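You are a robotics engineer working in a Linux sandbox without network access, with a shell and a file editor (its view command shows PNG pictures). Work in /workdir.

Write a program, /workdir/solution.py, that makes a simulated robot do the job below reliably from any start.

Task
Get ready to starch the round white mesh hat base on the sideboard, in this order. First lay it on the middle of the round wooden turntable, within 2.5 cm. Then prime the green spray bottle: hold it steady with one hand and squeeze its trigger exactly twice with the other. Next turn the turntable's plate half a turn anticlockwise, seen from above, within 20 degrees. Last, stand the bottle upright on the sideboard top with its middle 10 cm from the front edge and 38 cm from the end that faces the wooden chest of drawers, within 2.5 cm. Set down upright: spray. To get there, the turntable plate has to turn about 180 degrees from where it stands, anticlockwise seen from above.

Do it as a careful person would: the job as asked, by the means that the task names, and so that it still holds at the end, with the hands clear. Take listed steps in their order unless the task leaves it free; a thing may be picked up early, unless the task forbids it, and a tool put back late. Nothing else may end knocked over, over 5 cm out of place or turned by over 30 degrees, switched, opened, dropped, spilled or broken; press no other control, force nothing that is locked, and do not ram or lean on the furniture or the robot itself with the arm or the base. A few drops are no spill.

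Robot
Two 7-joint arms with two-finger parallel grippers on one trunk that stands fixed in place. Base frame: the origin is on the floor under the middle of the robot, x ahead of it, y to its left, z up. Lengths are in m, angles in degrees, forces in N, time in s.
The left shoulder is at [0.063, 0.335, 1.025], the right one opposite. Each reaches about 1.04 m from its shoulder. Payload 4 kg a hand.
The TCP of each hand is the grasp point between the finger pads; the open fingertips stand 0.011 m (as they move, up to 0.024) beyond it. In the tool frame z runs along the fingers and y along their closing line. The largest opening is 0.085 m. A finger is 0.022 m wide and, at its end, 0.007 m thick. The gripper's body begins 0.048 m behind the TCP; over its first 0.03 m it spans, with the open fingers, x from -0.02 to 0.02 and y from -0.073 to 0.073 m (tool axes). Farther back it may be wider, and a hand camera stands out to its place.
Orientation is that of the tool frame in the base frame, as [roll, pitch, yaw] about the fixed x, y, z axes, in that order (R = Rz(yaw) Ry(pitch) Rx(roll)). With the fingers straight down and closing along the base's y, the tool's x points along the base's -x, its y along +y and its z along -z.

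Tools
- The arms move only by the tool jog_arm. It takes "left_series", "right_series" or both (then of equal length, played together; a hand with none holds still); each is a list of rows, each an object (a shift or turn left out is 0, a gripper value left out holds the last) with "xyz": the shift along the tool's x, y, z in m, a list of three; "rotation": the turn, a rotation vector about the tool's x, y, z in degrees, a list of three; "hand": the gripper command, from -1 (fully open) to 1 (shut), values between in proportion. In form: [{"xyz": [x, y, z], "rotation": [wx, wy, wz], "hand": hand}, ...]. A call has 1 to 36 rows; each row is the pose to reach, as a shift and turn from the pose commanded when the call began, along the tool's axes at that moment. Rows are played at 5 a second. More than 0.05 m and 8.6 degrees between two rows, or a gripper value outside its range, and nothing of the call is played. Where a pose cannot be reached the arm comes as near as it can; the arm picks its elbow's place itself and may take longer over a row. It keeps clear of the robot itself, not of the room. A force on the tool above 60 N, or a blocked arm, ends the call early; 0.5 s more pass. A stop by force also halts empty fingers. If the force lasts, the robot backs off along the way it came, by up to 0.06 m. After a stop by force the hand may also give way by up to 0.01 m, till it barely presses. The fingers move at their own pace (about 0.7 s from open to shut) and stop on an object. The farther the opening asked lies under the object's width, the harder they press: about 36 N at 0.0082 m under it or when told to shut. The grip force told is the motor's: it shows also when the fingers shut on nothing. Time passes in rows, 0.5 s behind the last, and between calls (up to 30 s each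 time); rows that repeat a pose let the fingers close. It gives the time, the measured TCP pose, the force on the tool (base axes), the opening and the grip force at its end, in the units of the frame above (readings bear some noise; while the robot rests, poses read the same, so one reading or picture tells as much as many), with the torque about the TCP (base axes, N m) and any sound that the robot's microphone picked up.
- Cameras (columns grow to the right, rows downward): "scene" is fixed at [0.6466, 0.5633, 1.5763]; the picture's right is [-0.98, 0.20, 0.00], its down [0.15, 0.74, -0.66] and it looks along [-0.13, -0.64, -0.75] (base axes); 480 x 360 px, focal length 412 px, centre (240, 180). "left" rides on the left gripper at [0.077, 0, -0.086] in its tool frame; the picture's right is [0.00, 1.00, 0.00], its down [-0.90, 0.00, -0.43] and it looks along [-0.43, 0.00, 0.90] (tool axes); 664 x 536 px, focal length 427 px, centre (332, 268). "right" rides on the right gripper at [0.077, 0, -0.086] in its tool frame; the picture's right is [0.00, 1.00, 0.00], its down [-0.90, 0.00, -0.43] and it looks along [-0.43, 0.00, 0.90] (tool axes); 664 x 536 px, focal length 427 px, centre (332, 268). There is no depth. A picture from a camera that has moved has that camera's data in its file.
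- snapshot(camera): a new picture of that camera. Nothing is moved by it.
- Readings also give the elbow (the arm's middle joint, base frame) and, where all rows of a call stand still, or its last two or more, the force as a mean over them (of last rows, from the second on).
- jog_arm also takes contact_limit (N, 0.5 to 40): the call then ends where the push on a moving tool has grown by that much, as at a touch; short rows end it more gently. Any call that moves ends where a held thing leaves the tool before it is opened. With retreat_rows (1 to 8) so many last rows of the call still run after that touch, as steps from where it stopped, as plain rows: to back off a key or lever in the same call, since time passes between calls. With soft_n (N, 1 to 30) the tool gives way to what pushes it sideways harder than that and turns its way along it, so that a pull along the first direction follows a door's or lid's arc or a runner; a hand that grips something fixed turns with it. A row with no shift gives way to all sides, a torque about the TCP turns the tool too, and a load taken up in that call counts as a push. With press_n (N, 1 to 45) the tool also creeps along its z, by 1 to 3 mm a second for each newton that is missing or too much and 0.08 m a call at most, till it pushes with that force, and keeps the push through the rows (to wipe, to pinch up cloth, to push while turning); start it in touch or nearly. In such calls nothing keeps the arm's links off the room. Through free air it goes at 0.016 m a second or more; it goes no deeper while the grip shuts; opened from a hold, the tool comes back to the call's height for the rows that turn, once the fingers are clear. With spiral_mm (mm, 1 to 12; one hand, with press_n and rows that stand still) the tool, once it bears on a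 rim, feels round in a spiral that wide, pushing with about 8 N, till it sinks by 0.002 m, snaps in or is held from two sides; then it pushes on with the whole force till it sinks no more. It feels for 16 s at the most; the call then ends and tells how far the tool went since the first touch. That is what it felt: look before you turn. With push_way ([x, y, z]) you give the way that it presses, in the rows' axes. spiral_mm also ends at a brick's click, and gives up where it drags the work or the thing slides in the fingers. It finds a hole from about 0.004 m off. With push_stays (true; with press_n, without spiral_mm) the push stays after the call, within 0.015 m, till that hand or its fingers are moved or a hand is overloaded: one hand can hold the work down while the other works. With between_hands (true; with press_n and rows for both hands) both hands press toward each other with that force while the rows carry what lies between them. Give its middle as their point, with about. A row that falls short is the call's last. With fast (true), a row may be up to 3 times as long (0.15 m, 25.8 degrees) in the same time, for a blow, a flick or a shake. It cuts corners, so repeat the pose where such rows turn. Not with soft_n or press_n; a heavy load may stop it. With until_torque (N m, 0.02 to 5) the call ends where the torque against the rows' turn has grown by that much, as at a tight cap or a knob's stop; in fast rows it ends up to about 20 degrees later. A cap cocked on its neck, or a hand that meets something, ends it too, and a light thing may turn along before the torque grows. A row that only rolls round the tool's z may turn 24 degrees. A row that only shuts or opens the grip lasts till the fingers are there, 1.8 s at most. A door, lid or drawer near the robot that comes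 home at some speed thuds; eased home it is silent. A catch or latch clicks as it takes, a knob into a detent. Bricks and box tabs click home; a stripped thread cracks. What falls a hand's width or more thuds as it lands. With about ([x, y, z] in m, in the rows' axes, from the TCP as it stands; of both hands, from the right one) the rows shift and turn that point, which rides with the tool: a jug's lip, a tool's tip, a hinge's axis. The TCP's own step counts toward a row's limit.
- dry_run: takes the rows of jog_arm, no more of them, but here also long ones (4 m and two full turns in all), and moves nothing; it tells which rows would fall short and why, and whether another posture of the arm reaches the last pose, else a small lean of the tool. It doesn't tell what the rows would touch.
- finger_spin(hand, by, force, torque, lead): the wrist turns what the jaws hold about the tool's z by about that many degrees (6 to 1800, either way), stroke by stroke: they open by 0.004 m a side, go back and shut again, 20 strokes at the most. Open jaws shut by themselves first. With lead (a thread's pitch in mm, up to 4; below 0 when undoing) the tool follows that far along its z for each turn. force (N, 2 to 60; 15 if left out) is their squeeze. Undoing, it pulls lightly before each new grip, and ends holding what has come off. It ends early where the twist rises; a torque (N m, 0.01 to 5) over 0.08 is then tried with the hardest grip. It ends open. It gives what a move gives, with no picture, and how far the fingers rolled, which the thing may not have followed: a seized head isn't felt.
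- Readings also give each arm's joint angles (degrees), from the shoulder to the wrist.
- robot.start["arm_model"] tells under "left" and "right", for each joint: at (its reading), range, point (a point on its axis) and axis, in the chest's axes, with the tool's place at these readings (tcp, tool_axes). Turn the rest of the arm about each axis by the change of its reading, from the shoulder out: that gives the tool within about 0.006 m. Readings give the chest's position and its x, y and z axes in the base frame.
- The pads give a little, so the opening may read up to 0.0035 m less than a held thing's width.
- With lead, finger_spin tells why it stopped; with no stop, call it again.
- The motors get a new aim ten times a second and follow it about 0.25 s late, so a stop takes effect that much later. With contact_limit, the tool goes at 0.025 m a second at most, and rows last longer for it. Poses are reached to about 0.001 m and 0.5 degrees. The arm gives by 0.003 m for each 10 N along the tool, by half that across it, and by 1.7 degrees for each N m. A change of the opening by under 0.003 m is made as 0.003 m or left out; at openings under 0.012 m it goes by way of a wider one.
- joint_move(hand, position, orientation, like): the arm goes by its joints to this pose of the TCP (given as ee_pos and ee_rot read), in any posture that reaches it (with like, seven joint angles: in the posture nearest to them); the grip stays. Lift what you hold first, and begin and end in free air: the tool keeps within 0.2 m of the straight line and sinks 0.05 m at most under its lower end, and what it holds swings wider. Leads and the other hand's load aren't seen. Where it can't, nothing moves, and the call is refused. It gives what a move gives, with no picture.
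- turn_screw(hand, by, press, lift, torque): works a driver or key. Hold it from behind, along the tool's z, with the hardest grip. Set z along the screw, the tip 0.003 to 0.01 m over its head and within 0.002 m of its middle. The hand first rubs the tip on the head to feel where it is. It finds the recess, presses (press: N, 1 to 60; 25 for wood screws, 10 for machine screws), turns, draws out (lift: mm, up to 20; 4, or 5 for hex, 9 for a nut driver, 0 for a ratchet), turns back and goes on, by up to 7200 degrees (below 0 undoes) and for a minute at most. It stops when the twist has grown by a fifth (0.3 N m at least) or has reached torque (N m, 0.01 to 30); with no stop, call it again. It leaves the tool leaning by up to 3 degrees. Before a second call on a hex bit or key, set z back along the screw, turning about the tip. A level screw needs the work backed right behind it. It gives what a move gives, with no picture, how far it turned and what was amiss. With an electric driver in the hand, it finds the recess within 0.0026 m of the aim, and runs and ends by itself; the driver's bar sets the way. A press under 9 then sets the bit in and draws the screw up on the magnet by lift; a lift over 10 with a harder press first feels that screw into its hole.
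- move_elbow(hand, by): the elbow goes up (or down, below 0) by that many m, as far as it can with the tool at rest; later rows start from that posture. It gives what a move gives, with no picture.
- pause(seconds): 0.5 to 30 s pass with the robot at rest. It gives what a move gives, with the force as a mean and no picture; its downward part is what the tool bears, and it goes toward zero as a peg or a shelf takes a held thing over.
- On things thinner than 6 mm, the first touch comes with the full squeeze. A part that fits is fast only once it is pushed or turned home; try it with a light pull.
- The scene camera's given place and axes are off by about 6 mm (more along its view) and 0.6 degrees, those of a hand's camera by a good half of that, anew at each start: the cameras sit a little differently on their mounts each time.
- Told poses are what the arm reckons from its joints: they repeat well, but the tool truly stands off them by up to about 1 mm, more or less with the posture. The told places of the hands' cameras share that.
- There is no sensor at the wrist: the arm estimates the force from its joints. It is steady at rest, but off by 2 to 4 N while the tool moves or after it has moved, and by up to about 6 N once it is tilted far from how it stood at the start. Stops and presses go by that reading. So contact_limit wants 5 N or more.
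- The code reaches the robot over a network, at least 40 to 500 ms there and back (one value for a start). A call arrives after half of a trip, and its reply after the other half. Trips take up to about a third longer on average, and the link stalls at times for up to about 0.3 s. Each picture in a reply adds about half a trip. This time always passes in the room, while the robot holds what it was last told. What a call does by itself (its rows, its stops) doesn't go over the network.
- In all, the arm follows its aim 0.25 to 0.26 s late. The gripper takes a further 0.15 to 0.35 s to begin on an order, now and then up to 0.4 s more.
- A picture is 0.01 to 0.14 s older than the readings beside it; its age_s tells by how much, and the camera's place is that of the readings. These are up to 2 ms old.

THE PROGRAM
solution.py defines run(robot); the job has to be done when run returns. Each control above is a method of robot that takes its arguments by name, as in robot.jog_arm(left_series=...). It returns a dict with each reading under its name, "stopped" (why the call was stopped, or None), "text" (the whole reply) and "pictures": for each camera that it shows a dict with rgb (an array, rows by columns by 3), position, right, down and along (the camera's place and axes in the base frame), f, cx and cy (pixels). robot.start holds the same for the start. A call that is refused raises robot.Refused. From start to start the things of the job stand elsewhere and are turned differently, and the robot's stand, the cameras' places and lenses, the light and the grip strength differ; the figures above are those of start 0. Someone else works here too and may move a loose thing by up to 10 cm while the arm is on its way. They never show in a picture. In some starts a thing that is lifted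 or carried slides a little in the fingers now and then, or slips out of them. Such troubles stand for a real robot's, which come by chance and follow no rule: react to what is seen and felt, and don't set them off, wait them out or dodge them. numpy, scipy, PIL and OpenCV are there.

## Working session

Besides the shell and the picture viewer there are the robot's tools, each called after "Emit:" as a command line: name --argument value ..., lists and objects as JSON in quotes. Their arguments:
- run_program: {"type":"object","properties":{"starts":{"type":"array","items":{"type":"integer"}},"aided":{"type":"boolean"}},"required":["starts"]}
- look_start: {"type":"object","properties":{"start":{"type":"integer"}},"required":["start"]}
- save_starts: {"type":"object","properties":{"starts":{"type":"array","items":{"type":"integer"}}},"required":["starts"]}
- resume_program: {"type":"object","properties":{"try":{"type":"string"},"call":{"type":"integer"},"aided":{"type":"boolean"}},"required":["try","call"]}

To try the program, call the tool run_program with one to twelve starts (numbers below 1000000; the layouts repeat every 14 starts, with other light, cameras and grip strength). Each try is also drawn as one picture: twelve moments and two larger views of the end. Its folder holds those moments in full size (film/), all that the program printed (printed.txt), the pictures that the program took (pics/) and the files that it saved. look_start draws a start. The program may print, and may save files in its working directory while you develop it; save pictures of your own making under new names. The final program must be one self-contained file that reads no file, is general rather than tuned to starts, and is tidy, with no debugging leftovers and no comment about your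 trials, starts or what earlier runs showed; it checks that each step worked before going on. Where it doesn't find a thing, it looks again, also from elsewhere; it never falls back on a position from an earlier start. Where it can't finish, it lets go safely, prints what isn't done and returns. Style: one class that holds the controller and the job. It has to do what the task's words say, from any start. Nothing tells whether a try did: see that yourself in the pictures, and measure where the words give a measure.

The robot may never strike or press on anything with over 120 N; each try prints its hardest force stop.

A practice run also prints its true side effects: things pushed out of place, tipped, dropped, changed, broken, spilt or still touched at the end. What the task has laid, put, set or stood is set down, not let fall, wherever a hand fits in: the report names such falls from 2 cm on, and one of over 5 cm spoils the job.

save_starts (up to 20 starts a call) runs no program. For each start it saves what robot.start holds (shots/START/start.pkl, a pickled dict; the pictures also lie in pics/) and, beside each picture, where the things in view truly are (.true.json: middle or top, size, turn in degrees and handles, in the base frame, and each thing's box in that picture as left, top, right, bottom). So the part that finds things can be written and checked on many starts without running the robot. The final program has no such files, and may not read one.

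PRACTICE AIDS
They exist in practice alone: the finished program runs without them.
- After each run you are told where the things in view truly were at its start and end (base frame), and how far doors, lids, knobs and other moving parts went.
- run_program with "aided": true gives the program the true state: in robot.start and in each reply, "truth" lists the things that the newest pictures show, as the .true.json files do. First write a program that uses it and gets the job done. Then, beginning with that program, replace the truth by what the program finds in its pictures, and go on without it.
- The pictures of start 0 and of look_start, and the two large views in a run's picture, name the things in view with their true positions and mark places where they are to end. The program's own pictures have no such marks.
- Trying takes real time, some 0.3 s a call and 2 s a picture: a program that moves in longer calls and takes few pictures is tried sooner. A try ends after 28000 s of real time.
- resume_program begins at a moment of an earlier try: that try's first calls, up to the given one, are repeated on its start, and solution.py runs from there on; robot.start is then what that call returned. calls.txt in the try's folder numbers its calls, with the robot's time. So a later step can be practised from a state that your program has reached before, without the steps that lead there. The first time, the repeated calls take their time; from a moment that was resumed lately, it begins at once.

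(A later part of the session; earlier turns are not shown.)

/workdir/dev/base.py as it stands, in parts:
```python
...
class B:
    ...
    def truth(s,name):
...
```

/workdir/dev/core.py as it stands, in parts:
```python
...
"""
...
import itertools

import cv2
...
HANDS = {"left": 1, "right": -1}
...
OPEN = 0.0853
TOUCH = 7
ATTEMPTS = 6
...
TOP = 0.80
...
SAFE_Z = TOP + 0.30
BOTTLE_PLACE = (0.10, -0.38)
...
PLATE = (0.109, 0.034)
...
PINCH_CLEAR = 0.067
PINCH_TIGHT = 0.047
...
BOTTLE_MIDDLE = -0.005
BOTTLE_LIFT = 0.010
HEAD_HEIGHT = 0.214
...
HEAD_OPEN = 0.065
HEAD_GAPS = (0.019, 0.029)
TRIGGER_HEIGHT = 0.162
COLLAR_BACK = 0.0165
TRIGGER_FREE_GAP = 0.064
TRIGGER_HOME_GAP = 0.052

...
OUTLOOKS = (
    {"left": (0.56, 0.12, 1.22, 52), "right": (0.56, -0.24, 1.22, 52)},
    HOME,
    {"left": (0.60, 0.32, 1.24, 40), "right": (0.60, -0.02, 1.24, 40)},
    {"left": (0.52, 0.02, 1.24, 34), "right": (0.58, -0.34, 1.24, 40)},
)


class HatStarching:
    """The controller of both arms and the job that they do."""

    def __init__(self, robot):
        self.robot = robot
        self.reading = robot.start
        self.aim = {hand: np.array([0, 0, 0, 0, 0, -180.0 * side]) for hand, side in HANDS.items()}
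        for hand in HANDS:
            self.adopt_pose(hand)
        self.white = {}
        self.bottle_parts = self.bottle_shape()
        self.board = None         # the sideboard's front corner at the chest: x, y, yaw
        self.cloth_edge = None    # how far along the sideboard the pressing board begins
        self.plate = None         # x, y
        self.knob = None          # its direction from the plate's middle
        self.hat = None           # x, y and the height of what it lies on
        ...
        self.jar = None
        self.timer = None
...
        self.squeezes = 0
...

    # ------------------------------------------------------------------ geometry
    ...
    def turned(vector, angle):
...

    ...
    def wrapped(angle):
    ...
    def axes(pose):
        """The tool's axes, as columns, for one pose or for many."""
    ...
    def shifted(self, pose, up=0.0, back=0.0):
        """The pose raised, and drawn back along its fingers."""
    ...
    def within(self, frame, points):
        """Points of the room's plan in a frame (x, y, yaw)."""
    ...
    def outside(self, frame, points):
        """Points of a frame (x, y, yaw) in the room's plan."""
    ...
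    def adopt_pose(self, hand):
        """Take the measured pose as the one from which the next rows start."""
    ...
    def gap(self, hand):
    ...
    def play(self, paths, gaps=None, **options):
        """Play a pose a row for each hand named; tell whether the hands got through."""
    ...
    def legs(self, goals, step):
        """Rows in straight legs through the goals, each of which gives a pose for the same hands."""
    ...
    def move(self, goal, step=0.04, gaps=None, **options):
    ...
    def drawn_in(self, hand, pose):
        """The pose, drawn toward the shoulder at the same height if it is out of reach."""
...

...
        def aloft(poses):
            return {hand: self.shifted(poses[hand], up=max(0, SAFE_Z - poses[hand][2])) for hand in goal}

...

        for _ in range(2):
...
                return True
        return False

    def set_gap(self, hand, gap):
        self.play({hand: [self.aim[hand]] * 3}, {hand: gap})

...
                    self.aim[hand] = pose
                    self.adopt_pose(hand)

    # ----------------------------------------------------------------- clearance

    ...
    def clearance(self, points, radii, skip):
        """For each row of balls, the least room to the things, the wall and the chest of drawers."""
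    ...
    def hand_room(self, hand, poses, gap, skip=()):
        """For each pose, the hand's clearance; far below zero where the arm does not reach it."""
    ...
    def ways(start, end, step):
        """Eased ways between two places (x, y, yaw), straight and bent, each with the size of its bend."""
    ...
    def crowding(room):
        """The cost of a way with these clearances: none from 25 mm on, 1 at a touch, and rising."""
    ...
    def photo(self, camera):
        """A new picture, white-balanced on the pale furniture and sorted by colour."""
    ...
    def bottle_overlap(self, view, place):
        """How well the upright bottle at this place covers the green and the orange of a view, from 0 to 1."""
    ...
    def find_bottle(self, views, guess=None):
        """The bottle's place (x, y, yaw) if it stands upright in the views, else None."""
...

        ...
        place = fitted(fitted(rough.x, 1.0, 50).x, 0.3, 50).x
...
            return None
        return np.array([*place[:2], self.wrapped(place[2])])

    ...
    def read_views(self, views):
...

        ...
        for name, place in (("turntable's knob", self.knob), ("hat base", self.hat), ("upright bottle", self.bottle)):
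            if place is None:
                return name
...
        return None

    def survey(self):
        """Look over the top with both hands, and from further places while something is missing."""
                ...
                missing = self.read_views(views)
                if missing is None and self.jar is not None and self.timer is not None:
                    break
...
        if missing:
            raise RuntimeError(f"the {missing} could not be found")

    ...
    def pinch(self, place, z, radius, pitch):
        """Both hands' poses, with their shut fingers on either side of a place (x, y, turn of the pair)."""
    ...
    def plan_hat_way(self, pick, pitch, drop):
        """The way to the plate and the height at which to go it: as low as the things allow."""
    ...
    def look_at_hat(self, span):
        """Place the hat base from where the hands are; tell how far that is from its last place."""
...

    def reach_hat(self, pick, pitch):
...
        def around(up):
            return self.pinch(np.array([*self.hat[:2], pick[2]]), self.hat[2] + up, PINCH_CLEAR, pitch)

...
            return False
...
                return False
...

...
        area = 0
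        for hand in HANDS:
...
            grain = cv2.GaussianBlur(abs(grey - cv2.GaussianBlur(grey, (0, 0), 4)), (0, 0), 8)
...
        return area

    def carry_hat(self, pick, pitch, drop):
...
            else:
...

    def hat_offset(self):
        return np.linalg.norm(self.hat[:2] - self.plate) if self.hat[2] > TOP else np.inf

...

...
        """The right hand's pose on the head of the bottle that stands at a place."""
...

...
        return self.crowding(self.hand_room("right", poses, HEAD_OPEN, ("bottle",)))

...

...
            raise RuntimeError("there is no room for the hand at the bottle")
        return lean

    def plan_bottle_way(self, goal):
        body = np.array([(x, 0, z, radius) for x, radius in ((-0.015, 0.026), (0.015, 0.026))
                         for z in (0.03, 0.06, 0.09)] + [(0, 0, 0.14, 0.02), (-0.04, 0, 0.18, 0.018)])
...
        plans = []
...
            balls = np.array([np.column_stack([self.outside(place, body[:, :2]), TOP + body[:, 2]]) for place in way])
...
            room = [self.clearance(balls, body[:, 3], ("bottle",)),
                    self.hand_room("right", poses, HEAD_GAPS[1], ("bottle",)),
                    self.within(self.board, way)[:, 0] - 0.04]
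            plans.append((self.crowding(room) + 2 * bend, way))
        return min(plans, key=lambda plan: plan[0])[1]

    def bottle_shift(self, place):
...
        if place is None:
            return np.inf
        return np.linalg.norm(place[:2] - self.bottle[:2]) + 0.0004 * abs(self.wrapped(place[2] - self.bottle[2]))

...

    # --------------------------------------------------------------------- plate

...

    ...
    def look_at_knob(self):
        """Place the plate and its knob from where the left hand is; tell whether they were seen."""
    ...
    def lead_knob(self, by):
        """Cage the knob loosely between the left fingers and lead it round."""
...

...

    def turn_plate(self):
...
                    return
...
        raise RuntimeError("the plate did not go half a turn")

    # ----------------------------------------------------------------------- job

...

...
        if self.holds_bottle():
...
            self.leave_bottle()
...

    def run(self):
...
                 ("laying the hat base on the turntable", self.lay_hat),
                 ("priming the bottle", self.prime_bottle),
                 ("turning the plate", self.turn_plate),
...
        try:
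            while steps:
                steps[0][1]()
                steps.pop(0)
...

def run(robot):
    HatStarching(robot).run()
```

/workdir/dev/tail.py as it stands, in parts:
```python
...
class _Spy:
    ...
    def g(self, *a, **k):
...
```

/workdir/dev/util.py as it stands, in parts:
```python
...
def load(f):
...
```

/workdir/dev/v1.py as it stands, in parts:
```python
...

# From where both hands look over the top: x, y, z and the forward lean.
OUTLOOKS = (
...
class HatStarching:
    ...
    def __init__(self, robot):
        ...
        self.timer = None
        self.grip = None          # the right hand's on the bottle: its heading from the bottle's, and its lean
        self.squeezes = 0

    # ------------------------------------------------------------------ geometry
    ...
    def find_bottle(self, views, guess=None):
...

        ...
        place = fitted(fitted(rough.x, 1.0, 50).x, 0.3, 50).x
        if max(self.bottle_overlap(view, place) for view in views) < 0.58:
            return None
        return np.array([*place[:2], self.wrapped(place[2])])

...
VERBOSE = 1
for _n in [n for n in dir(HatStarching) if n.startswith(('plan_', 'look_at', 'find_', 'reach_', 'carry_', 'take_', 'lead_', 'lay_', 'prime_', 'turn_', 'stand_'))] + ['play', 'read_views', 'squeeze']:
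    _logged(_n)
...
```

```bash
cd /workdir; python3 - <<'E'
import re
p='dev/core.py'; s=open(p).read()
def rep(a,b,n=1):
    global s
    assert s.count(a)==n,(s.count(a),a)
    s=s.replace(a,b)
def between(a,b,new):
    global s
    i=s.index(a); k=s.index(b,i); s=s[:i]+new+s[k:]

rep("import itertools\n","import contextlib\nimport itertools\n")
rep('''TRIGGER_HOME_GAP = 0.052
''','''TRIGGER_HOME_GAP = 0.052
''')
between("# From where both hands look over the top","\n\nclass HatStarching",'''# From where the hands look: x, y, z and the forward lean. At home the arms have these joint angles.
HOME = {"left": (0.58, 0.22, 1.20, 32), "right": (0.58, -0.12, 1.20, 32)}
HOME_JOINTS = {"left": [18, 8, 0, 78, 10, 64, -19], "right": [29, 14, -2, 71, 18, 68, -33]}
OUTLOOKS = (
    {"left": (0.56, 0.12, 1.22, 52), "right": (0.56, -0.24, 1.22, 52)},
    HOME,
    {"left": (0.60, 0.32, 1.24, 40), "right": (0.60, -0.02, 1.24, 40)},
    {"left": (0.52, 0.02, 1.24, 34), "right": (0.58, -0.34, 1.24, 40)},
)
''')
rep('''        self.grip = None          # the right hand's on the bottle: its heading from the bottle's, and its lean
        self.squeezes = 0
''','''        self.flip = 0             # 180 where the hands come to the bottle from its tail
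        self.lean = None          # the right hand's on the bottle's head
        self.squeezes = 0
        self.knob_goal = None
''')
between("    def travel(self","    # ----------------------------------------------------------------- clearance",'''    def travel(self, goal, gaps):
        """Take empty hands up, across above all the things, and down to the goal; tell whether they arrived."""
        def aloft(poses):
            return {hand: self.shifted(poses[hand], up=max(0, SAFE_Z - poses[hand][2])) for hand in goal}

        def follow(goals, gaps=None):
            paths = self.legs(goals, 0.03)
            return self.play({hand: [self.drawn_in(hand, pose) for pose in paths[hand]] for hand in goal}, gaps)

        for _ in range(2):
            if min(self.aim[hand][2] for hand in goal) < SAFE_Z - 0.005:
                follow([aloft(self.aim)])
            if follow([aloft(self.aim), aloft(goal), goal], gaps):
                return True
        return False

    def set_gap(self, hand, gap):
        self.play({hand: [self.aim[hand]] * 3}, {hand: gap})

    def go_home(self, *hands):
        """Take empty hands home, and there set right the elbows, which drift from move to move."""
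        goal = {hand: np.array([*HOME[hand], 0, 0]) for hand in hands}
        if max(np.abs(pose - self.aim[hand]).max() for hand, pose in goal.items()) > 0:
            self.travel(goal, dict.fromkeys(hands, OPEN))
        for hand, pose in goal.items():
            if np.abs(np.subtract(self.reading[hand + "_joint angles"], HOME_JOINTS[hand])).max() > 20:
                angles = Rotation.from_matrix(self.axes(pose)).as_euler("xyz", degrees=True)
                with contextlib.suppress(self.robot.Refused):
                    self.reading = self.robot.joint_move(hand=hand, position=pose[:3].tolist(),
                                                         orientation=angles.tolist(), like=HOME_JOINTS[hand])
                    self.aim[hand] = pose
                    self.adopt_pose(hand)

''')
rep('''        if max(self.bottle_overlap(view, place) for view in views) < 0.58:
''','''        if max(self.bottle_overlap(view, place) for view in views) < (0.58 if guess is None else 0.48):
''')
rep('''            if place is None:
                return name
        return None
''','''            if place is None:
                return name
        self.flip = 0 if -60 < self.bottle[2] < 120 else 180
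        return None
''')
rep('''                if missing is None and self.jar is not None and self.timer is not None:
                    return
        if missing:''','''                if missing is None and self.jar is not None and self.timer is not None:
                    break
        self.go_home(*HANDS)
        if missing:''')
between("    def reach_hat(self","    def hat_offset",'''    def reach_hat(self, pick, pitch):
        """Bring the fingers down beside the hat base, looking on the way; tell whether it lies between them."""
        def around(up):
            return self.pinch(np.array([*self.hat[:2], pick[2]]), self.hat[2] + up, PINCH_CLEAR, pitch)

        if not (self.travel(around(0.09), dict.fromkeys(HANDS, 0.0))
                and self.look_at_hat(0.13) < 0.015 and self.move(around(0.06))):
            return False
        for up in (0.022, 0.0):
            if not (self.move(around(up), step=0.005, contact_limit=TOUCH) and self.look_at_hat(0.05) < 0.008):
                return False
        return self.move(around(0.0))

    def mesh_area(self):
        """How much of the hands' pictures the hat base's mesh fills."""
        area = 0
        for hand in HANDS:
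            grey = self.photo(hand)["shade"][:330].mean(2)
            grain = cv2.GaussianBlur(abs(grey - cv2.GaussianBlur(grey, (0, 0), 4)), (0, 0), 8)
            area += np.count_nonzero(grain > 0.04)
        return area

    def carry_hat(self, pick, pitch, drop):
        """Pinch the hat base and lay it on the plate's middle; if it does not come along, let it lie."""
        way, carry_z = self.plan_hat_way(pick, pitch, drop)
        place, z = pick, self.hat[2]
        self.move(self.pinch(pick, z, PINCH_TIGHT, pitch), step=0.003)
        area = self.mesh_area()
        if self.move(self.pinch(pick, carry_z, PINCH_TIGHT, pitch), step=0.01) and self.mesh_area() > 0.85 * area:
            poses = [self.pinch(place, carry_z, PINCH_TIGHT, pitch) for place in way[1:]]
            if self.play({hand: [pair[hand] for pair in poses] for hand in HANDS}):
                place, z = drop, TOP + PLATE[1]
            else:
                self.move(self.pinch(pick, carry_z, PINCH_TIGHT, pitch), step=0.012)
        self.move(self.pinch(place, z + 0.001, PINCH_TIGHT, pitch), step=0.004, contact_limit=TOUCH)
        self.move(self.pinch(place, z + 0.001, PINCH_CLEAR, pitch), step=0.003)
        self.move(self.pinch(place, z + 0.08, PINCH_CLEAR, pitch), step=0.02)

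''')
between("    def head_pose(self","    # --------------------------------------------------------------------- plate",'''    def head_pose(self, place, lean, up=0.0):
        """The right hand's pose on the head of the bottle that stands at a place."""
        heading = self.wrapped(place[2] + self.flip)
        return np.array([*place[:2], TOP + HEAD_HEIGHT + up, *self.turned([lean, 0], heading), heading])

    def head_cost(self, place, lean):
        """How crowded it is for the open right hand to come down on the bottle's head."""
        poses = [self.head_pose(place, lean, up) for up in np.linspace(0, HEAD_ABOVE, 4)]
        return self.crowding(self.hand_room("right", poses, HEAD_OPEN, ("bottle",)))

    def plan_lean(self, goal):
        def cost(lean):
            return self.head_cost(self.bottle, lean) + self.head_cost(goal, lean) + ((lean - HEAD_LEAN) / 40) ** 2

        lean = min(range(22, 63, 8), key=cost)
        if cost(lean) > 1.5:
            raise RuntimeError("there is no room for the hand at the bottle")
        return lean

    def plan_bottle_way(self, goal):
        body = np.array([(x, 0, z, radius) for x, radius in ((-0.015, 0.026), (0.015, 0.026))
                         for z in (0.03, 0.06, 0.09)] + [(0, 0, 0.14, 0.02), (-0.04, 0, 0.18, 0.018)])
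        end = np.array([*goal[:2], self.bottle[2] + self.wrapped(goal[2] - self.bottle[2])])
        plans = []
        for bend, way in self.ways(self.bottle, end, 0.008):
            balls = np.array([np.column_stack([self.outside(place, body[:, :2]), TOP + body[:, 2]]) for place in way])
            poses = [self.head_pose(place, self.lean, BOTTLE_LIFT) for place in way]
            room = [self.clearance(balls, body[:, 3], ("bottle",)),
                    self.hand_room("right", poses, HEAD_GAPS[1], ("bottle",)),
                    self.within(self.board, way)[:, 0] - 0.04]
            plans.append((self.crowding(room) + 2 * bend, way))
        return min(plans, key=lambda plan: plan[0])[1]

    def bottle_shift(self, place):
        """How far a place lies from the bottle's known one, its turn counted in."""
        if place is None:
            return np.inf
        return np.linalg.norm(place[:2] - self.bottle[:2]) + 0.0004 * abs(self.wrapped(place[2] - self.bottle[2]))

    def bottle_stayed(self, view):
        """Tell whether the resting left hand still sees the bottle's green as in its earlier view."""
        before, now = view["colours"]["green"], self.photo("left")["colours"]["green"]
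        return np.count_nonzero(before ^ now) < 0.16 * np.count_nonzero(before) + 50

    def holds_bottle(self):
        return HEAD_GAPS[0] < self.gap("right") < HEAD_GAPS[1] and self.reading["right_gripper_force"] > 10

    def take_bottle(self, goal):
        """Grip the bottle's head with the right hand while the left one watches; tell whether it is held."""
        def at_head(up, back=0.0):
            return {"right": self.shifted(self.head_pose(self.bottle, self.lean, up), back=back)}

        self.lean = self.plan_lean(goal)
        watch = np.array([0.62, 0.15, SAFE_Z, *self.turned([68, 0], -70), -70])
        if not self.travel({"left": watch, **at_head(0.0, 0.13)}, {"left": OPEN, "right": HEAD_OPEN}):
            return False
        views = [self.photo(hand) for hand in HANDS]
        seen = self.find_bottle(views, self.bottle)
        if self.bottle_shift(seen) > 0.02:
            return False
        self.bottle = seen
        if not (self.move(at_head(HEAD_ABOVE), step=0.02) and self.bottle_stayed(views[0])
                and self.move(at_head(0.0), step=0.005, contact_limit=TOUCH) and self.bottle_stayed(views[0])):
            return False
        self.play({"right": [self.aim["right"]] * 5}, {"right": [0.036, 0.036, 0.0, 0.0, 0.0]})
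        if self.holds_bottle():
            return True
        self.leave_bottle()
        return False

    def set_bottle_down(self):
        """Lower the bottle until it stands; tell whether it has kept its seat in the fingers."""
        x, y, *_, heading = self.aim["right"]
        self.bottle = np.array([x, y, self.wrapped(heading - self.flip)])
        if self.holds_bottle():
            self.move({"right": self.head_pose(self.bottle, self.lean)}, step=0.002, contact_limit=TOUCH)
        return self.holds_bottle() and self.aim["right"][2] < TOP + HEAD_HEIGHT + 0.003

    def carry_bottle(self, goal):
        """Carry the held bottle just over the top and stand it at the goal; tell whether it is held there."""
        way = self.plan_bottle_way(goal)
        self.move({"right": self.head_pose(self.bottle, self.lean, BOTTLE_LIFT)}, step=0.004)
        arrived = self.holds_bottle() and self.play(
            {"right": [self.head_pose(place, self.lean, BOTTLE_LIFT) for place in way[1:]]})
        return self.set_bottle_down() and arrived

    def leave_bottle(self):
        if self.holds_bottle():
            self.play({"right": [self.aim["right"]] * 3}, {"right": 0.032})
        self.set_gap("right", HEAD_OPEN)
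        self.move({"right": self.shifted(self.aim["right"], up=HEAD_ABOVE)}, step=0.012)

    def bottle_goal(self):
        """Where the bottle's axis stands when its middle is at the place asked for."""
        yaw = self.board[2] + self.flip
        return np.array([*(self.outside(self.board, BOTTLE_PLACE) - self.turned([BOTTLE_MIDDLE, 0], yaw)), yaw])

    def stand_bottle(self):
        for _ in range(ATTEMPTS):
            goal = self.bottle_goal()
            if self.holds_bottle() or self.take_bottle(goal):
                self.carry_bottle(goal)
                self.leave_bottle()
            self.survey()
            if np.linalg.norm(self.bottle[:2] - goal[:2]) < 0.010:
                return
        raise RuntimeError("the bottle did not come to stand at its place")

    # ------------------------------------------------------------------- trigger

    def trigger_pose(self, place, gap=TRIGGER_FREE_GAP, aside=0.0, up=0.0):
        """The left hand's pose from the bottle's side, one finger behind the collar and one before the trigger."""
        heading = self.wrapped(place[2] + self.flip) - 90
        point = self.outside(place, [COLLAR_BACK - gap / 2, 0]) - self.turned([aside, 0], heading)
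        return np.array([*point, TOP + TRIGGER_HEIGHT + up, *self.turned([85, 0], heading), heading])

    def plan_priming(self):
        """A place with room for both hands and for turning the plate, near the bottle's last one but not on it."""
        def cost(place):
            spot, heading = self.within(self.board, place), self.wrapped(place[2] + self.flip)
            if np.linalg.norm(spot - BOTTLE_PLACE) < 0.045 or not 5 < heading < 35:
                return np.inf
            poses = [self.trigger_pose(place, aside=aside, up=max(0, 2 * aside - 0.2))
                     for aside in np.arange(0, 0.15, 0.02)]
            foot = np.array([[[*self.outside(place, [x, 0]), TOP + 0.02] for x in (-0.015, 0.015)]])
            room = [*self.hand_room("left", poses, OPEN, ("bottle",)), *self.clearance(foot, 0.035, ("bottle",)),
                    np.linalg.norm(place[:2] - self.plate) - 0.235]
            return (self.crowding(room) + self.head_cost(place, HEAD_LEAN)
                    + 2 * np.linalg.norm(spot - [0.11, -0.435]) + 0.004 * heading)

        best = min((np.array([*self.outside(self.board, spot), heading - self.flip])
                    for spot in itertools.product(np.arange(0.08, 0.24, 0.03), np.arange(-0.555, -0.3, 0.03))
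                    for heading in (16, 28)), key=cost)
        return self.bottle if cost(self.bottle) < cost(best) + 0.2 else best

    def reach_trigger(self):
        """Bring the open left hand round the trigger and the collar; give the bottle's place, or None."""
        if not (self.travel({"left": self.trigger_pose(self.bottle, aside=0.14, up=0.08)}, {"left": OPEN})
                and self.move({"left": self.trigger_pose(self.bottle, aside=0.10)})):
            return None
        place = self.find_bottle([self.photo("left")], self.bottle)
        if self.bottle_shift(place) > 0.015:
            return None
        place[2] = self.bottle[2]
        there = (self.move({"left": self.trigger_pose(place, aside=0.045)})
                 and self.move({"left": self.trigger_pose(place)}, step=0.005, contact_limit=TOUCH))
        return place if there else None

    def squeeze(self, place):
        """Draw the trigger in one stroke and let it back; tell whether it clicked or was felt to go home."""
        drawn = self.trigger_pose(place, TRIGGER_HOME_GAP)
        self.play({"left": [drawn] * 6}, {"left": TRIGGER_HOME_GAP - 0.006})
        worked = "click" in (self.reading.get("heard") or "") or abs(self.gap("left") - TRIGGER_HOME_GAP) < 0.0035
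        self.play({"left": [drawn] * 4 + [self.trigger_pose(place)] * 2}, {"left": OPEN})
        return worked

    def work_trigger(self):
        place = self.reach_trigger()
        while place is not None and self.squeezes < 2 and self.holds_bottle() and self.squeeze(place):
            self.squeezes += 1
        self.move({"left": self.shifted(self.aim["left"], back=0.08)}, step=0.02)

    def prime_bottle(self):
        """Squeeze twice; the right hand goes on holding the bottle."""
        for _ in range(ATTEMPTS):
            spot = self.plan_priming()
            if self.take_bottle(spot):
                if self.bottle_shift(spot) < 0.012 or self.carry_bottle(spot):
                    self.work_trigger()
                if self.squeezes == 2:
                    return
                self.leave_bottle()
            self.survey()
        raise RuntimeError(f"the trigger was squeezed {self.squeezes} times")

''')
rep('''HEAD_HEIGHT = 0.214
''','''HEAD_HEIGHT = 0.214
HEAD_ABOVE = 0.045
HEAD_LEAN = 38
''')
between("    def turn_plate(self","\n\ndef run(robot)",'''    def turn_left(self):
        """How far the plate has still to turn, anticlockwise."""
        return self.wrapped(self.knob_goal - self.knob - 90) + 90

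    def turn_plate(self):
        for attempt in range(ATTEMPTS):
            self.go_home("left")
            spot = self.plate + self.turned([0.04 * (attempt > 1), 0], 100 * attempt) - [0.06, 0]
            if self.travel({"left": np.array([*spot, 1.12, 32, 0, 0])}, {"left": OPEN}) and self.look_at_knob():
                if self.knob_goal is None:
                    self.knob_goal = self.knob + 180
                if abs(self.turn_left()) < 8:
                    return
                self.lead_knob(self.turn_left())
        raise RuntimeError("the plate did not go half a turn")

    # ----------------------------------------------------------------------- job

    def check_earlier_steps(self):
        if self.hat_offset() > 0.025:
            raise RuntimeError("the hat base has left the plate's middle")
        if abs(self.turn_left()) > 20:
            raise RuntimeError("the plate has not stayed half a turn round")

    def let_go(self):
        if self.holds_bottle():
            self.set_bottle_down()
            self.leave_bottle()
        self.go_home(*HANDS)

    def run(self):
        steps = [("finding the things", self.survey),
                 ("laying the hat base on the turntable", self.lay_hat),
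                 ("priming the bottle", self.prime_bottle),
                 ("turning the plate", self.turn_plate),
                 ("standing the bottle at its place", self.stand_bottle),
                 ("leaving everything as asked", self.check_earlier_steps)]
        try:
            while steps:
                steps[0][1]()
                steps.pop(0)
            print("The job is done.")
        except (RuntimeError, self.robot.Refused) as trouble:
            self.let_go()
            print(f"Stopped: {trouble}. Not done: {'; '.join(name for name, _ in steps)}.")
''')
open(p,'w').write(s)
E
sed -i "s/'play', 'read_views', 'squeeze'\]/'play', 'read_views', 'squeeze', 'mesh_area', 'bottle_stayed', 'set_bottle_down', 'go_home']/; s/'turn_', 'stand_'/'turn_p', 'stand_'/" dev/tail.py
cat dev/core.py dev/tail.py > solution.py; python3 -c "import solution"; python3 -m pyflakes dev/core.py 2>&1 | head
```

```text
python3.13: No module named pyflakes
```

Emit:
run_program --starts '[1,2,5,8,9,10,11,12,13]' --aided true

```text
start 1: the program ran to its end; ended at 174 s after 91 calls; force stops 0; side effects: none; picture: runs/016_start1/film.png
truly, at the start (base frame, m): buckram hat base middle [0.585, -0.141, 0.814], turned -87.0 degrees; turntable top [0.7, 0.14, 0.834], turned -90.0 degrees; starch spray middle [0.899, -0.194, 0.912], turned 0.0 degrees; spray starch bottle trigger middle [0.869, -0.194, 0.98], turned to -0.0 degrees (shut 0.0, open 20.0); turntable plate middle [0.699, 0.14, 0.827], turned to 0.0 degrees (shut 0.0, open 360.0); sideboard top top [0.738, -0.4, 0.8], turned -90.0 degrees; timer dial middle [0.62, -0.25, 0.848], turned to 0.0 degrees (shut 0.0, open 355.0)
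truly, at the end (base frame, m): buckram hat base middle [0.708, 0.137, 0.848], turned 124.0 degrees; turntable top [0.7, 0.14, 0.834], turned 92.0 degrees; starch spray middle [0.616, -0.078, 0.912], turned 0.0 degrees; spray starch bottle trigger middle [0.585, -0.078, 0.98], turned to -0.0 degrees (shut 0.0, open 20.0); turntable plate middle [0.701, 0.14, 0.827], turned to 181.9 degrees (shut 0.0, open 360.0); sideboard top top [0.738, -0.4, 0.8], turned -90.0 degrees; crochet hook middle [0.631, 0.483, 1.017], turned 5.0 degrees; crochet hook middle [0.63, 0.499, 1.017], turned 5.0 degrees; hook pot middle [0.62, 0.49, 0.999], turned -90.0 degrees; timer dial middle [0.62, -0.25, 0.848], turned to 0.0 degrees (shut 0.0, open 355.0); wooden jar lid middle [0.882, -0.08, 0.967], turned -90.0 degrees; kitchen timer middle [0.62, -0.25, 0.817], turned -90.0 degrees; desk lamp plug middle [0.937, 0.48, 1.12], turned -90.0 degrees
truly, parts that move: spray starch bottle trigger turns from 0 (shut) to 20 (open) degrees: -0 at the start, -0 to 20 on the way, -0 at the end; turntable plate turns from 0 (shut) to 360 (open) degrees: 0 at the start, -0.5 to 181.9 on the way, 181.9 at the end; timer dial turns from 0 (shut) to 355 (open) degrees: 0 at the start, 0 to 0 on the way, 0 at the end; left sideboard door turns from 0 (shut) to 108 (open) degrees: 0 at the start, 0 to 0 on the way, 0 at the end; top right chest drawer slides from 0 (shut) to 343 (open) mm: 0 at the start, 0 to 0 on the way, 0 at the end
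The job is done.

start 2: the program ran to its end; ended at 210 s after 108 calls; force stops 0; side effects: none; picture: runs/016_start2/film.png
truly, at the start (base frame, m): buckram hat base middle [0.57, -0.043, 0.814], turned -1.0 degrees; turntable top [0.65, 0.19, 0.834], turned -90.0 degrees; starch spray middle [0.815, -0.156, 0.912], turned 0.0 degrees; spray starch bottle trigger middle [0.785, -0.156, 0.98], turned to -0.0 degrees (shut 0.0, open 20.0); turntable plate middle [0.649, 0.19, 0.827], turned to 0.0 degrees (shut 0.0, open 360.0); sideboard top top [0.688, -0.35, 0.8], turned -90.0 degrees; timer dial middle [0.57, -0.2, 0.848], turned to 0.0 degrees (shut 0.0, open 355.0); kitchen timer middle [0.57, -0.2, 0.817], turned -90.0 degrees; wooden jar lid middle [0.79, 0.002, 0.967], turned -90.0 degrees; hook pot middle [0.57, 0.54, 0.999], turned -90.0 degrees; notions jar middle [0.79, 0.002, 0.882], turned -90.0 degrees
truly, at the end (base frame, m): buckram hat base middle [0.647, 0.19, 0.848], turned -148.0 degrees; turntable top [0.65, 0.19, 0.834], turned 90.0 degrees; starch spray middle [0.577, -0.034, 0.912], turned 0.0 degrees; spray starch bottle trigger middle [0.546, -0.033, 0.98], turned to -0.0 degrees (shut 0.0, open 20.0); turntable plate middle [0.651, 0.19, 0.827], turned to 180.5 degrees (shut 0.0, open 360.0); sideboard top top [0.688, -0.35, 0.8], turned -90.0 degrees; wooden jar lid middle [0.79, 0.002, 0.967], turned -90.0 degrees; timer dial middle [0.57, -0.2, 0.848], turned to 0.0 degrees (shut 0.0, open 355.0); kitchen timer middle [0.57, -0.2, 0.817], turned -90.0 degrees; notions jar middle [0.79, 0.002, 0.882], turned -90.0 degrees
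truly, parts that move: spray starch bottle trigger turns from 0 (shut) to 20 (open) degrees: -0 at the start, -0 to 20 on the way, -0 at the end; turntable plate turns from 0 (shut) to 360 (open) degrees: 0 at the start, 0 to 180.5 on the way, 180.5 at the end; timer dial turns from 0 (shut) to 355 (open) degrees: 0 at the start, 0 to 0 on the way, 0 at the end
The job is done.

start 5: the program ran to its end; ended at 221 s after 109 calls; force stops 0; side effects: none; picture: runs/016_start5/film.png
truly, at the start (base frame, m): buckram hat base middle [0.582, -0.036, 0.814], turned 105.0 degrees; turntable top [0.7, 0.14, 0.834], turned -90.0 degrees; starch spray middle [0.889, -0.295, 0.912], turned 0.0 degrees; spray starch bottle trigger middle [0.858, -0.295, 0.98], turned to -0.0 degrees (shut 0.0, open 20.0); turntable plate middle [0.699, 0.14, 0.827], turned to 0.0 degrees (shut 0.0, open 360.0); sideboard top top [0.738, -0.4, 0.8], turned -90.0 degrees; hook pot middle [0.62, 0.49, 0.999], turned -90.0 degrees; timer dial middle [0.62, -0.25, 0.848], turned to 0.0 degrees (shut 0.0, open 355.0)
truly, at the end (base frame, m): buckram hat base middle [0.709, 0.138, 0.848], turned -82.0 degrees; turntable top [0.7, 0.14, 0.834], turned 93.0 degrees; starch spray middle [0.621, -0.075, 0.912], turned 0.0 degrees; spray starch bottle trigger middle [0.591, -0.075, 0.98], turned to -0.0 degrees (shut 0.0, open 20.0); turntable plate middle [0.701, 0.14, 0.827], turned to 183.3 degrees (shut 0.0, open 360.0); sideboard top top [0.738, -0.4, 0.8], turned -90.0 degrees; crochet hook middle [0.631, 0.483, 1.017], turned 5.0 degrees; hook pot middle [0.62, 0.49, 0.999], turned -90.0 degrees; wooden jar lid middle [0.84, -0.123, 0.967], turned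 -90.0 degrees; timer dial middle [0.62, -0.25, 0.848], turned to 0.0 degrees (shut 0.0, open 355.0); kitchen timer middle [0.62, -0.25, 0.817], turned -90.0 degrees; notions jar middle [0.84, -0.123, 0.882], turned -90.0 degrees
truly, parts that move: spray starch bottle trigger turns from 0 (shut) to 20 (open) degrees: -0 at the start, -0 to 20 on the way, -0 at the end; turntable plate turns from 0 (shut) to 360 (open) degrees: 0 at the start, -1.2 to 183.3 on the way, 183.3 at the end; timer dial turns from 0 (shut) to 355 (open) degrees: 0 at the start, 0 to 0 on the way, 0 at the end; left sideboard door turns from 0 (shut) to 108 (open) degrees: 0 at the start, 0 to 0 on the way, 0 at the end
The job is done.

start 8: the program ran to its end; ended at 167 s after 90 calls; force stops 0; side effects: none; picture: runs/016_start8/film.png
truly, at the start (base frame, m): buckram hat base middle [0.645, -0.11, 0.814], turned -11.0 degrees; turntable top [0.75, 0.14, 0.834], turned -90.0 degrees; starch spray middle [0.887, -0.254, 0.912], turned 0.0 degrees; spray starch bottle trigger middle [0.857, -0.254, 0.98], turned to -0.0 degrees (shut 0.0, open 20.0); turntable plate middle [0.749, 0.14, 0.827], turned to 0.0 degrees (shut 0.0, open 360.0); sideboard top top [0.788, -0.4, 0.8], turned -90.0 degrees
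truly, at the end (base frame, m): buckram hat base middle [0.747, 0.139, 0.848], turned -159.0 degrees; turntable top [0.75, 0.14, 0.834], turned 92.0 degrees; starch spray middle [0.678, -0.081, 0.912], turned 0.0 degrees; spray starch bottle trigger middle [0.648, -0.081, 0.98], turned to -0.0 degrees (shut 0.0, open 20.0); turntable plate middle [0.751, 0.14, 0.827], turned to 181.6 degrees (shut 0.0, open 360.0); sideboard top top [0.788, -0.4, 0.8], turned -90.0 degrees; crochet hook middle [0.681, 0.483, 1.017], turned 5.0 degrees; crochet hook middle [0.68, 0.499, 1.017], turned 5.0 degrees; wooden jar lid middle [0.838, -0.08, 0.967], turned -90.0 degrees; hook pot middle [0.67, 0.49, 0.999], turned -90.0 degrees; timer dial middle [0.67, -0.25, 0.848], turned to 0.0 degrees (shut 0.0, open 355.0); kitchen timer middle [0.67, -0.25, 0.817], turned -90.0 degrees; notions jar middle [0.838, -0.08, 0.882], turned -90.0 degrees
truly, parts that move: spray starch bottle trigger turns from 0 (shut) to 20 (open) degrees: -0 at the start, -0 to 20 on the way, -0 at the end; turntable plate turns from 0 (shut) to 360 (open) degrees: 0 at the start, 0 to 181.6 on the way, 181.6 at the end; timer dial turns from 0 (shut) to 355 (open) degrees: 0 at the start, 0 to 0 on the way, 0 at the end; top sideboard drawer slides from 0 (shut) to 308 (open) mm: 0 at the start, 0 to 0 on the way, 0 at the end; left sideboard door turns from 0 (shut) to 108 (open) degrees: 0 at the start, 0 to 0 on the way, 0 at the end
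The job is done.

start 9: the program ran to its end; ended at 172 s after 90 calls; force stops 0; side effects: none; picture: runs/016_start9/film.png
truly, at the start (base frame, m): buckram hat base middle [0.674, -0.006, 0.814], turned -103.0 degrees; turntable top [0.7, 0.19, 0.834], turned -90.0 degrees; starch spray middle [0.856, -0.164, 0.912], turned 0.0 degrees; spray starch bottle trigger middle [0.826, -0.164, 0.98], turned to -0.0 degrees (shut 0.0, open 20.0); turntable plate middle [0.699, 0.19, 0.827], turned to 0.0 degrees (shut 0.0, open 360.0); crochet hook middle [0.631, 0.533, 1.017], turned 5.0 degrees; hook pot middle [0.62, 0.54, 0.999], turned -90.0 degrees; crochet hook middle [0.63, 0.549, 1.017], turned 5.0 degrees; timer dial middle [0.62, -0.2, 0.848], turned to 0.0 degrees (shut 0.0, open 355.0)
truly, at the end (base frame, m): buckram hat base middle [0.703, 0.191, 0.848], turned 47.0 degrees; turntable top [0.7, 0.19, 0.834], turned 89.0 degrees; starch spray middle [0.625, -0.034, 0.912], turned 0.0 degrees; spray starch bottle trigger middle [0.595, -0.034, 0.98], turned to -0.0 degrees (shut 0.0, open 20.0); turntable plate middle [0.701, 0.19, 0.827], turned to 179.1 degrees (shut 0.0, open 360.0); sideboard top top [0.738, -0.35, 0.8], turned -90.0 degrees; timer dial middle [0.62, -0.2, 0.848], turned to 0.0 degrees (shut 0.0, open 355.0); wooden jar lid middle [0.84, 0.011, 0.967], turned -90.0 degrees; crochet hook middle [0.63, 0.549, 1.017], turned 5.0 degrees; hook pot middle [0.62, 0.54, 0.999], turned -90.0 degrees; kitchen timer middle [0.62, -0.2, 0.817], turned -90.0 degrees; notions jar middle [0.84, 0.011, 0.882], turned -90.0 degrees
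truly, parts that move: spray starch bottle trigger turns from 0 (shut) to 20 (open) degrees: -0 at the start, -0 to 20 on the way, -0 at the end; turntable plate turns from 0 (shut) to 360 (open) degrees: 0 at the start, 0 to 179.1 on the way, 179.1 at the end; timer dial turns from 0 (shut) to 355 (open) degrees: 0 at the start, 0 to 0 on the way, 0 at the end; left sideboard door turns from 0 (shut) to 108 (open) degrees: 0 at the start, 0 to 0 on the way, 0 at the end; top right chest drawer slides from 0 (shut) to 343 (open) mm: 0 at the start, 0 to 0 on the way, 0 at the end
The job is done.

start 10: the program ran to its end; ended at 171 s after 91 calls; force stops 0; side effects: none; picture: runs/016_start10/film.png
truly, at the start (base frame, m): buckram hat base middle [0.652, 0.048, 0.814], turned -92.0 degrees; turntable top [0.65, 0.24, 0.834], turned -90.0 degrees; starch spray middle [0.836, -0.02, 0.912], turned 0.0 degrees; spray starch bottle trigger middle [0.806, -0.02, 0.98], turned to -0.0 degrees (shut 0.0, open 20.0); turntable plate middle [0.649, 0.24, 0.827], turned to 0.0 degrees (shut 0.0, open 360.0); sideboard top top [0.688, -0.3, 0.8], turned -90.0 degrees; timer dial middle [0.57, -0.15, 0.848], turned to 0.0 degrees (shut 0.0, open 355.0); crochet hook middle [0.581, 0.583, 1.017], turned 5.0 degrees; hook pot middle [0.57, 0.59, 0.999], turned -90.0 degrees; kitchen timer middle [0.57, -0.15, 0.817], turned -90.0 degrees; crochet hook middle [0.58, 0.599, 1.017], turned 5.0 degrees
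truly, at the end (base frame, m): buckram hat base middle [0.654, 0.241, 0.848], turned 46.0 degrees; turntable top [0.65, 0.24, 0.834], turned 89.0 degrees; starch spray middle [0.575, 0.018, 0.912], turned 0.0 degrees; spray starch bottle trigger middle [0.544, 0.018, 0.98], turned to -0.0 degrees (shut 0.0, open 20.0); turntable plate middle [0.651, 0.24, 0.827], turned to 179.4 degrees (shut 0.0, open 360.0); sideboard top top [0.688, -0.3, 0.8], turned -90.0 degrees; wooden jar lid middle [0.79, 0.08, 0.967], turned -90.0 degrees; timer dial middle [0.57, -0.15, 0.848], turned to 0.0 degrees (shut 0.0, open 355.0); kitchen timer middle [0.57, -0.15, 0.817], turned -90.0 degrees; crochet hook middle [0.581, 0.583, 1.017], turned 5.0 degrees; notions jar middle [0.79, 0.08, 0.882], turned -90.0 degrees; crochet hook middle [0.58, 0.599, 1.017], turned 5.0 degrees; hook pot middle [0.57, 0.59, 0.999], turned -90.0 degrees
truly, parts that move: spray starch bottle trigger turns from 0 (shut) to 20 (open) degrees: -0 at the start, -0 to 20 on the way, -0 at the end; turntable plate turns from 0 (shut) to 360 (open) degrees: 0 at the start, 0 to 179.4 on the way, 179.4 at the end; timer dial turns from 0 (shut) to 355 (open) degrees: 0 at the start, 0 to 0 on the way, 0 at the end; top right chest drawer slides from 0 (shut) to 343 (open) mm: 0 at the start, 0 to 0 on the way, 0 at the end
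The job is done.

start 11: the program ran to its end; ended at 157 s after 88 calls; force stops 0; side effects: none; picture: runs/016_start11/film.png
truly, at the start (base frame, m): buckram hat base middle [0.648, -0.051, 0.814], turned 162.0 degrees; turntable top [0.7, 0.14, 0.834], turned -90.0 degrees; starch spray middle [0.858, -0.276, 0.912], turned 0.0 degrees; spray starch bottle trigger middle [0.827, -0.276, 0.98], turned to -0.0 degrees (shut 0.0, open 20.0); turntable plate middle [0.699, 0.14, 0.827], turned to 0.0 degrees (shut 0.0, open 360.0); sideboard top top [0.738, -0.4, 0.8], turned -90.0 degrees; timer dial middle [0.62, -0.25, 0.848], turned to 0.0 degrees (shut 0.0, open 355.0)
truly, at the end (base frame, m): buckram hat base middle [0.704, 0.142, 0.848], turned -48.0 degrees; turntable top [0.7, 0.14, 0.834], turned 89.0 degrees; starch spray middle [0.624, -0.084, 0.912], turned 0.0 degrees; spray starch bottle trigger middle [0.594, -0.084, 0.98], turned to -0.0 degrees (shut 0.0, open 20.0); turntable plate middle [0.701, 0.14, 0.827], turned to 178.6 degrees (shut 0.0, open 360.0); sideboard top top [0.738, -0.4, 0.8], turned -90.0 degrees; crochet hook middle [0.631, 0.483, 1.017], turned 5.0 degrees; hook pot middle [0.62, 0.49, 0.999], turned -90.0 degrees; wooden jar lid middle [0.84, -0.111, 0.967], turned -90.0 degrees; timer dial middle [0.62, -0.25, 0.848], turned to 0.0 degrees (shut 0.0, open 355.0); kitchen timer middle [0.62, -0.25, 0.817], turned -90.0 degrees; notions jar middle [0.84, -0.111, 0.882], turned -90.0 degrees
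truly, parts that move: spray starch bottle trigger turns from 0 (shut) to 20 (open) degrees: -0 at the start, -0 to 20 on the way, -0 at the end; turntable plate turns from 0 (shut) to 360 (open) degrees: 0 at the start, 0 to 178.6 on the way, 178.6 at the end; timer dial turns from 0 (shut) to 355 (open) degrees: 0 at the start, 0 to 0 on the way, 0 at the end
The job is done.

start 12: the program ran to its end; ended at 183 s after 93 calls; force stops 0; side effects: none; picture: runs/016_start12/film.png
truly, at the start (base frame, m): buckram hat base middle [0.717, -0.038, 0.814], turned 5.0 degrees; turntable top [0.7, 0.14, 0.834], turned -90.0 degrees; starch spray middle [0.841, -0.301, 0.912], turned 0.0 degrees; spray starch bottle trigger middle [0.811, -0.301, 0.98], turned to -0.0 degrees (shut 0.0, open 20.0); turntable plate middle [0.699, 0.14, 0.827], turned to 0.0 degrees (shut 0.0, open 360.0); sideboard top top [0.738, -0.4, 0.8], turned -90.0 degrees; timer dial middle [0.62, -0.25, 0.848], turned to 0.0 degrees (shut 0.0, open 355.0); kitchen timer middle [0.62, -0.25, 0.817], turned -90.0 degrees; hook pot middle [0.62, 0.49, 0.999], turned -90.0 degrees
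truly, at the end (base frame, m): buckram hat base middle [0.697, 0.139, 0.848], turned 147.0 degrees; turntable top [0.7, 0.14, 0.834], turned 93.0 degrees; starch spray middle [0.627, -0.077, 0.912], turned 0.0 degrees; turntable plate middle [0.701, 0.14, 0.827], turned to 182.6 degrees (shut 0.0, open 360.0); sideboard top top [0.738, -0.4, 0.8], turned -90.0 degrees; crochet hook middle [0.631, 0.483, 1.017], turned 5.0 degrees; hook pot middle [0.62, 0.49, 0.999], turned -90.0 degrees; timer dial middle [0.62, -0.25, 0.848], turned to 0.0 degrees (shut 0.0, open 355.0); wooden jar lid middle [0.883, -0.08, 0.967], turned -90.0 degrees; kitchen timer middle [0.62, -0.25, 0.817], turned -90.0 degrees
truly, parts that move: spray starch bottle trigger turns from 0 (shut) to 20 (open) degrees: -0 at the start, -0 to 20 on the way, -0 at the end; turntable plate turns from 0 (shut) to 360 (open) degrees: 0 at the start, 0 to 182.6 on the way, 182.6 at the end; timer dial turns from 0 (shut) to 355 (open) degrees: 0 at the start, 0 to 0 on the way, 0 at the end; top sideboard drawer slides from 0 (shut) to 308 (open) mm: 0 at the start, 0 to 0 on the way, 0 at the end; left sideboard door turns from 0 (shut) to 108 (open) degrees: 0 at the start, 0 to 0 on the way, 0 at the end
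The job is done.

start 13: the program ran to its end; ended at 230 s after 106 calls; force stops 0; side effects: none; picture: runs/016_start13/film.png
truly, at the start (base frame, m): buckram hat base middle [0.643, -0.056, 0.814], turned -89.0 degrees; turntable top [0.75, 0.14, 0.834], turned -90.0 degrees; starch spray middle [0.731, -0.163, 0.912], turned 0.0 degrees; spray starch bottle trigger middle [0.7, -0.163, 0.98], turned to -0.0 degrees (shut 0.0, open 20.0); turntable plate middle [0.749, 0.14, 0.827], turned to 0.0 degrees (shut 0.0, open 360.0); sideboard top top [0.788, -0.4, 0.8], turned -90.0 degrees; timer dial middle [0.67, -0.25, 0.848], turned to 0.0 degrees (shut 0.0, open 355.0); kitchen timer middle [0.67, -0.25, 0.817], turned -90.0 degrees; hook pot middle [0.67, 0.49, 0.999], turned -90.0 degrees
truly, at the end (base frame, m): buckram hat base middle [0.754, 0.139, 0.848], turned 119.0 degrees; turntable top [0.75, 0.14, 0.834], turned 91.0 degrees; starch spray middle [0.675, -0.076, 0.912], turned 0.0 degrees; spray starch bottle trigger middle [0.645, -0.076, 0.98], turned to -0.0 degrees (shut 0.0, open 20.0); turntable plate middle [0.751, 0.14, 0.827], turned to 180.9 degrees (shut 0.0, open 360.0); sideboard top top [0.788, -0.4, 0.8], turned -90.0 degrees; crochet hook middle [0.681, 0.483, 1.017], turned 5.0 degrees; hook pot middle [0.67, 0.49, 0.999], turned -90.0 degrees; timer dial middle [0.67, -0.25, 0.848], turned to 0.0 degrees (shut 0.0, open 355.0); wooden jar lid middle [0.89, -0.037, 0.967], turned -90.0 degrees; kitchen timer middle [0.67, -0.25, 0.817], turned -90.0 degrees
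truly, parts that move: spray starch bottle trigger turns from 0 (shut) to 20 (open) degrees: -0 at the start, -0 to 20 on the way, -0 at the end; turntable plate turns from 0 (shut) to 360 (open) degrees: 0 at the start, 0 to 180.9 on the way, 180.9 at the end; timer dial turns from 0 (shut) to 355 (open) degrees: 0 at the start, 0 to 0 on the way, 0 at the end; top sideboard drawer slides from 0 (shut) to 308 (open) mm: 0 at the start, 0 to 0 on the way, 0 at the end; left sideboard door turns from 0 (shut) to 108 (open) degrees: 0 at the start, 0 to 0 on the way, 0 at the end
The job is done.
```

```bash
cd /workdir; cat > dev/sm.py <<'E'
import sys,re,pickle,numpy as np,ast
LIM=np.array([175,126,175,145,175,117,175])
for run in sys.argv[1:]:
    L=open(run+'/log.txt').read().split('\n'); T=pickle.load(open(run+'/truth.pkl','rb'))
    name=run.split('/')[-1]; out=name
    if T and T[-1][2]:
        t=T[-1][2]; P=np.array(t['turntable']['top'][:2]); P0=np.array(T[0][2].get('turntable',t['turntable'])['top'][:2])
        out+=' hat %d plate %s bottle %s tilt %s'%(1000*np.linalg.norm(t['buckram hat base']['centre'][:2]-P),t['turntable plate']['now'],np.round(1000*(t['starch spray']['centre'][:2]-P0+[.07,.22])).astype(int),t['starch spray']['tilt'])
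        if np.linalg.norm(P-P0)>.002: out+=' PLATE MOVED %s'%np.round(P-P0,3)
    out+=' clicks %s'%[m for l in L for m in re.findall(r"'heard': '([^']*)'",l)]
    q={'l':[],'r':[]}; F=0
    for l in L:
        for h,f,qq in re.findall(r'([lr]) \[[^\]]*\] F(\[[^\]]*\]) g[\d./-]+ q(\[[^\]]*\])',l):
            q[h].append(ast.literal_eval(qq)); F=max(F,np.linalg.norm(ast.literal_eval(f)))
    for h in 'lr':
        m=(LIM-np.abs(q[h])).min(0); out+=' %s:q%d/%d'%(h,m.argmin()+1,m.min())
    out+=' F%.0f'%F
    ev=[]
    for l in L:
        m=re.match(r'\[(\d+) \d+s\] (\w+) -> (\S+)',l)
        if m and m[2] in('reach_hat','take_bottle','carry_bottle','squeeze','look_at_knob','bottle_stayed','play') and m[3]=='False': ev.append(m[1]+':'+m[2])
        if m and m[2] in('reach_trigger','find_bottle','find_hat') and m[3]=='None': ev.append(m[1]+':'+m[2])
        if m and m[2]=='read_views' and m[3]!='None': ev.append(m[1]+':miss '+m[3])
    cnt=lambda n:sum(1 for l in L if re.match(r'\[\d+ \d+s\] %s ->'%n,l))
    a=[int(l.split('-> ')[1]) for l in L if 'mesh_area ->' in l]
    out+=' n(hat %d take %d carry %d knob %d views %d) mesh %s'%(cnt('carry_hat'),cnt('take_bottle'),cnt('carry_bottle'),cnt('lead_knob'),cnt('read_views'),['%.2f'%(y/x) for x,y in zip(a[::2],a[1::2])])
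    print(out,ev)
E
python3 dev/sm.py runs/016_*
```

```text
016_start1 hat 8 plate 181.9 bottle [-14   2] tilt 0 clicks ['click', 'click'] l:q7/9 r:q4/25 F8 n(hat 1 take 1 carry 2 knob 1 views 3) mesh ['1.04'] []
016_start10 hat 4 plate 179.4 bottle [-5 -2] tilt 0 clicks ['click', 'click'] l:q7/4 r:q4/36 F11 n(hat 1 take 1 carry 2 knob 1 views 3) mesh ['1.01'] []
016_start11 hat 4 plate 178.6 bottle [-6 -4] tilt 0 clicks ['click', 'click'] l:q7/1 r:q6/37 F9 n(hat 1 take 1 carry 2 knob 1 views 3) mesh ['1.01'] []
016_start12 hat 3 plate 182.6 bottle [-3  3] tilt 0 clicks ['click', 'click'] l:q7/0 r:q7/41 F9 n(hat 1 take 1 carry 2 knob 1 views 3) mesh ['1.01'] []
016_start13 hat 4 plate 180.9 bottle [-5  4] tilt 0 clicks ['click', 'click'] l:q7/13 r:q4/42 F7 n(hat 1 take 1 carry 2 knob 1 views 4) mesh ['1.01'] ['16:find_hat', '16:reach_hat']
016_start2 hat 3 plate 180.5 bottle [-3 -4] tilt 0 clicks ['click', 'click'] l:q7/-1 r:q4/25 F8 n(hat 1 take 2 carry 2 knob 1 views 4) mesh ['1.04'] ['50:play', '50:carry_bottle', '98:play', '98:carry_bottle']
016_start5 hat 9 plate 183.3 bottle [-9  5] tilt 0 clicks ['click', 'click'] l:q7/11 r:q6/36 F9 n(hat 1 take 2 carry 2 knob 1 views 4) mesh ['1.01'] ['50:play', '50:carry_bottle']
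016_start8 hat 3 plate 181.6 bottle [-2 -1] tilt 0 clicks ['click', 'click'] l:q7/11 r:q4/36 F8 n(hat 1 take 1 carry 2 knob 1 views 3) mesh ['1.02'] []
016_start9 hat 3 plate 179.1 bottle [-5 -4] tilt 0 clicks ['click', 'click'] l:q7/10 r:q6/37 F9 n(hat 1 take 1 carry 2 knob 1 views 3) mesh ['1.00'] []
```

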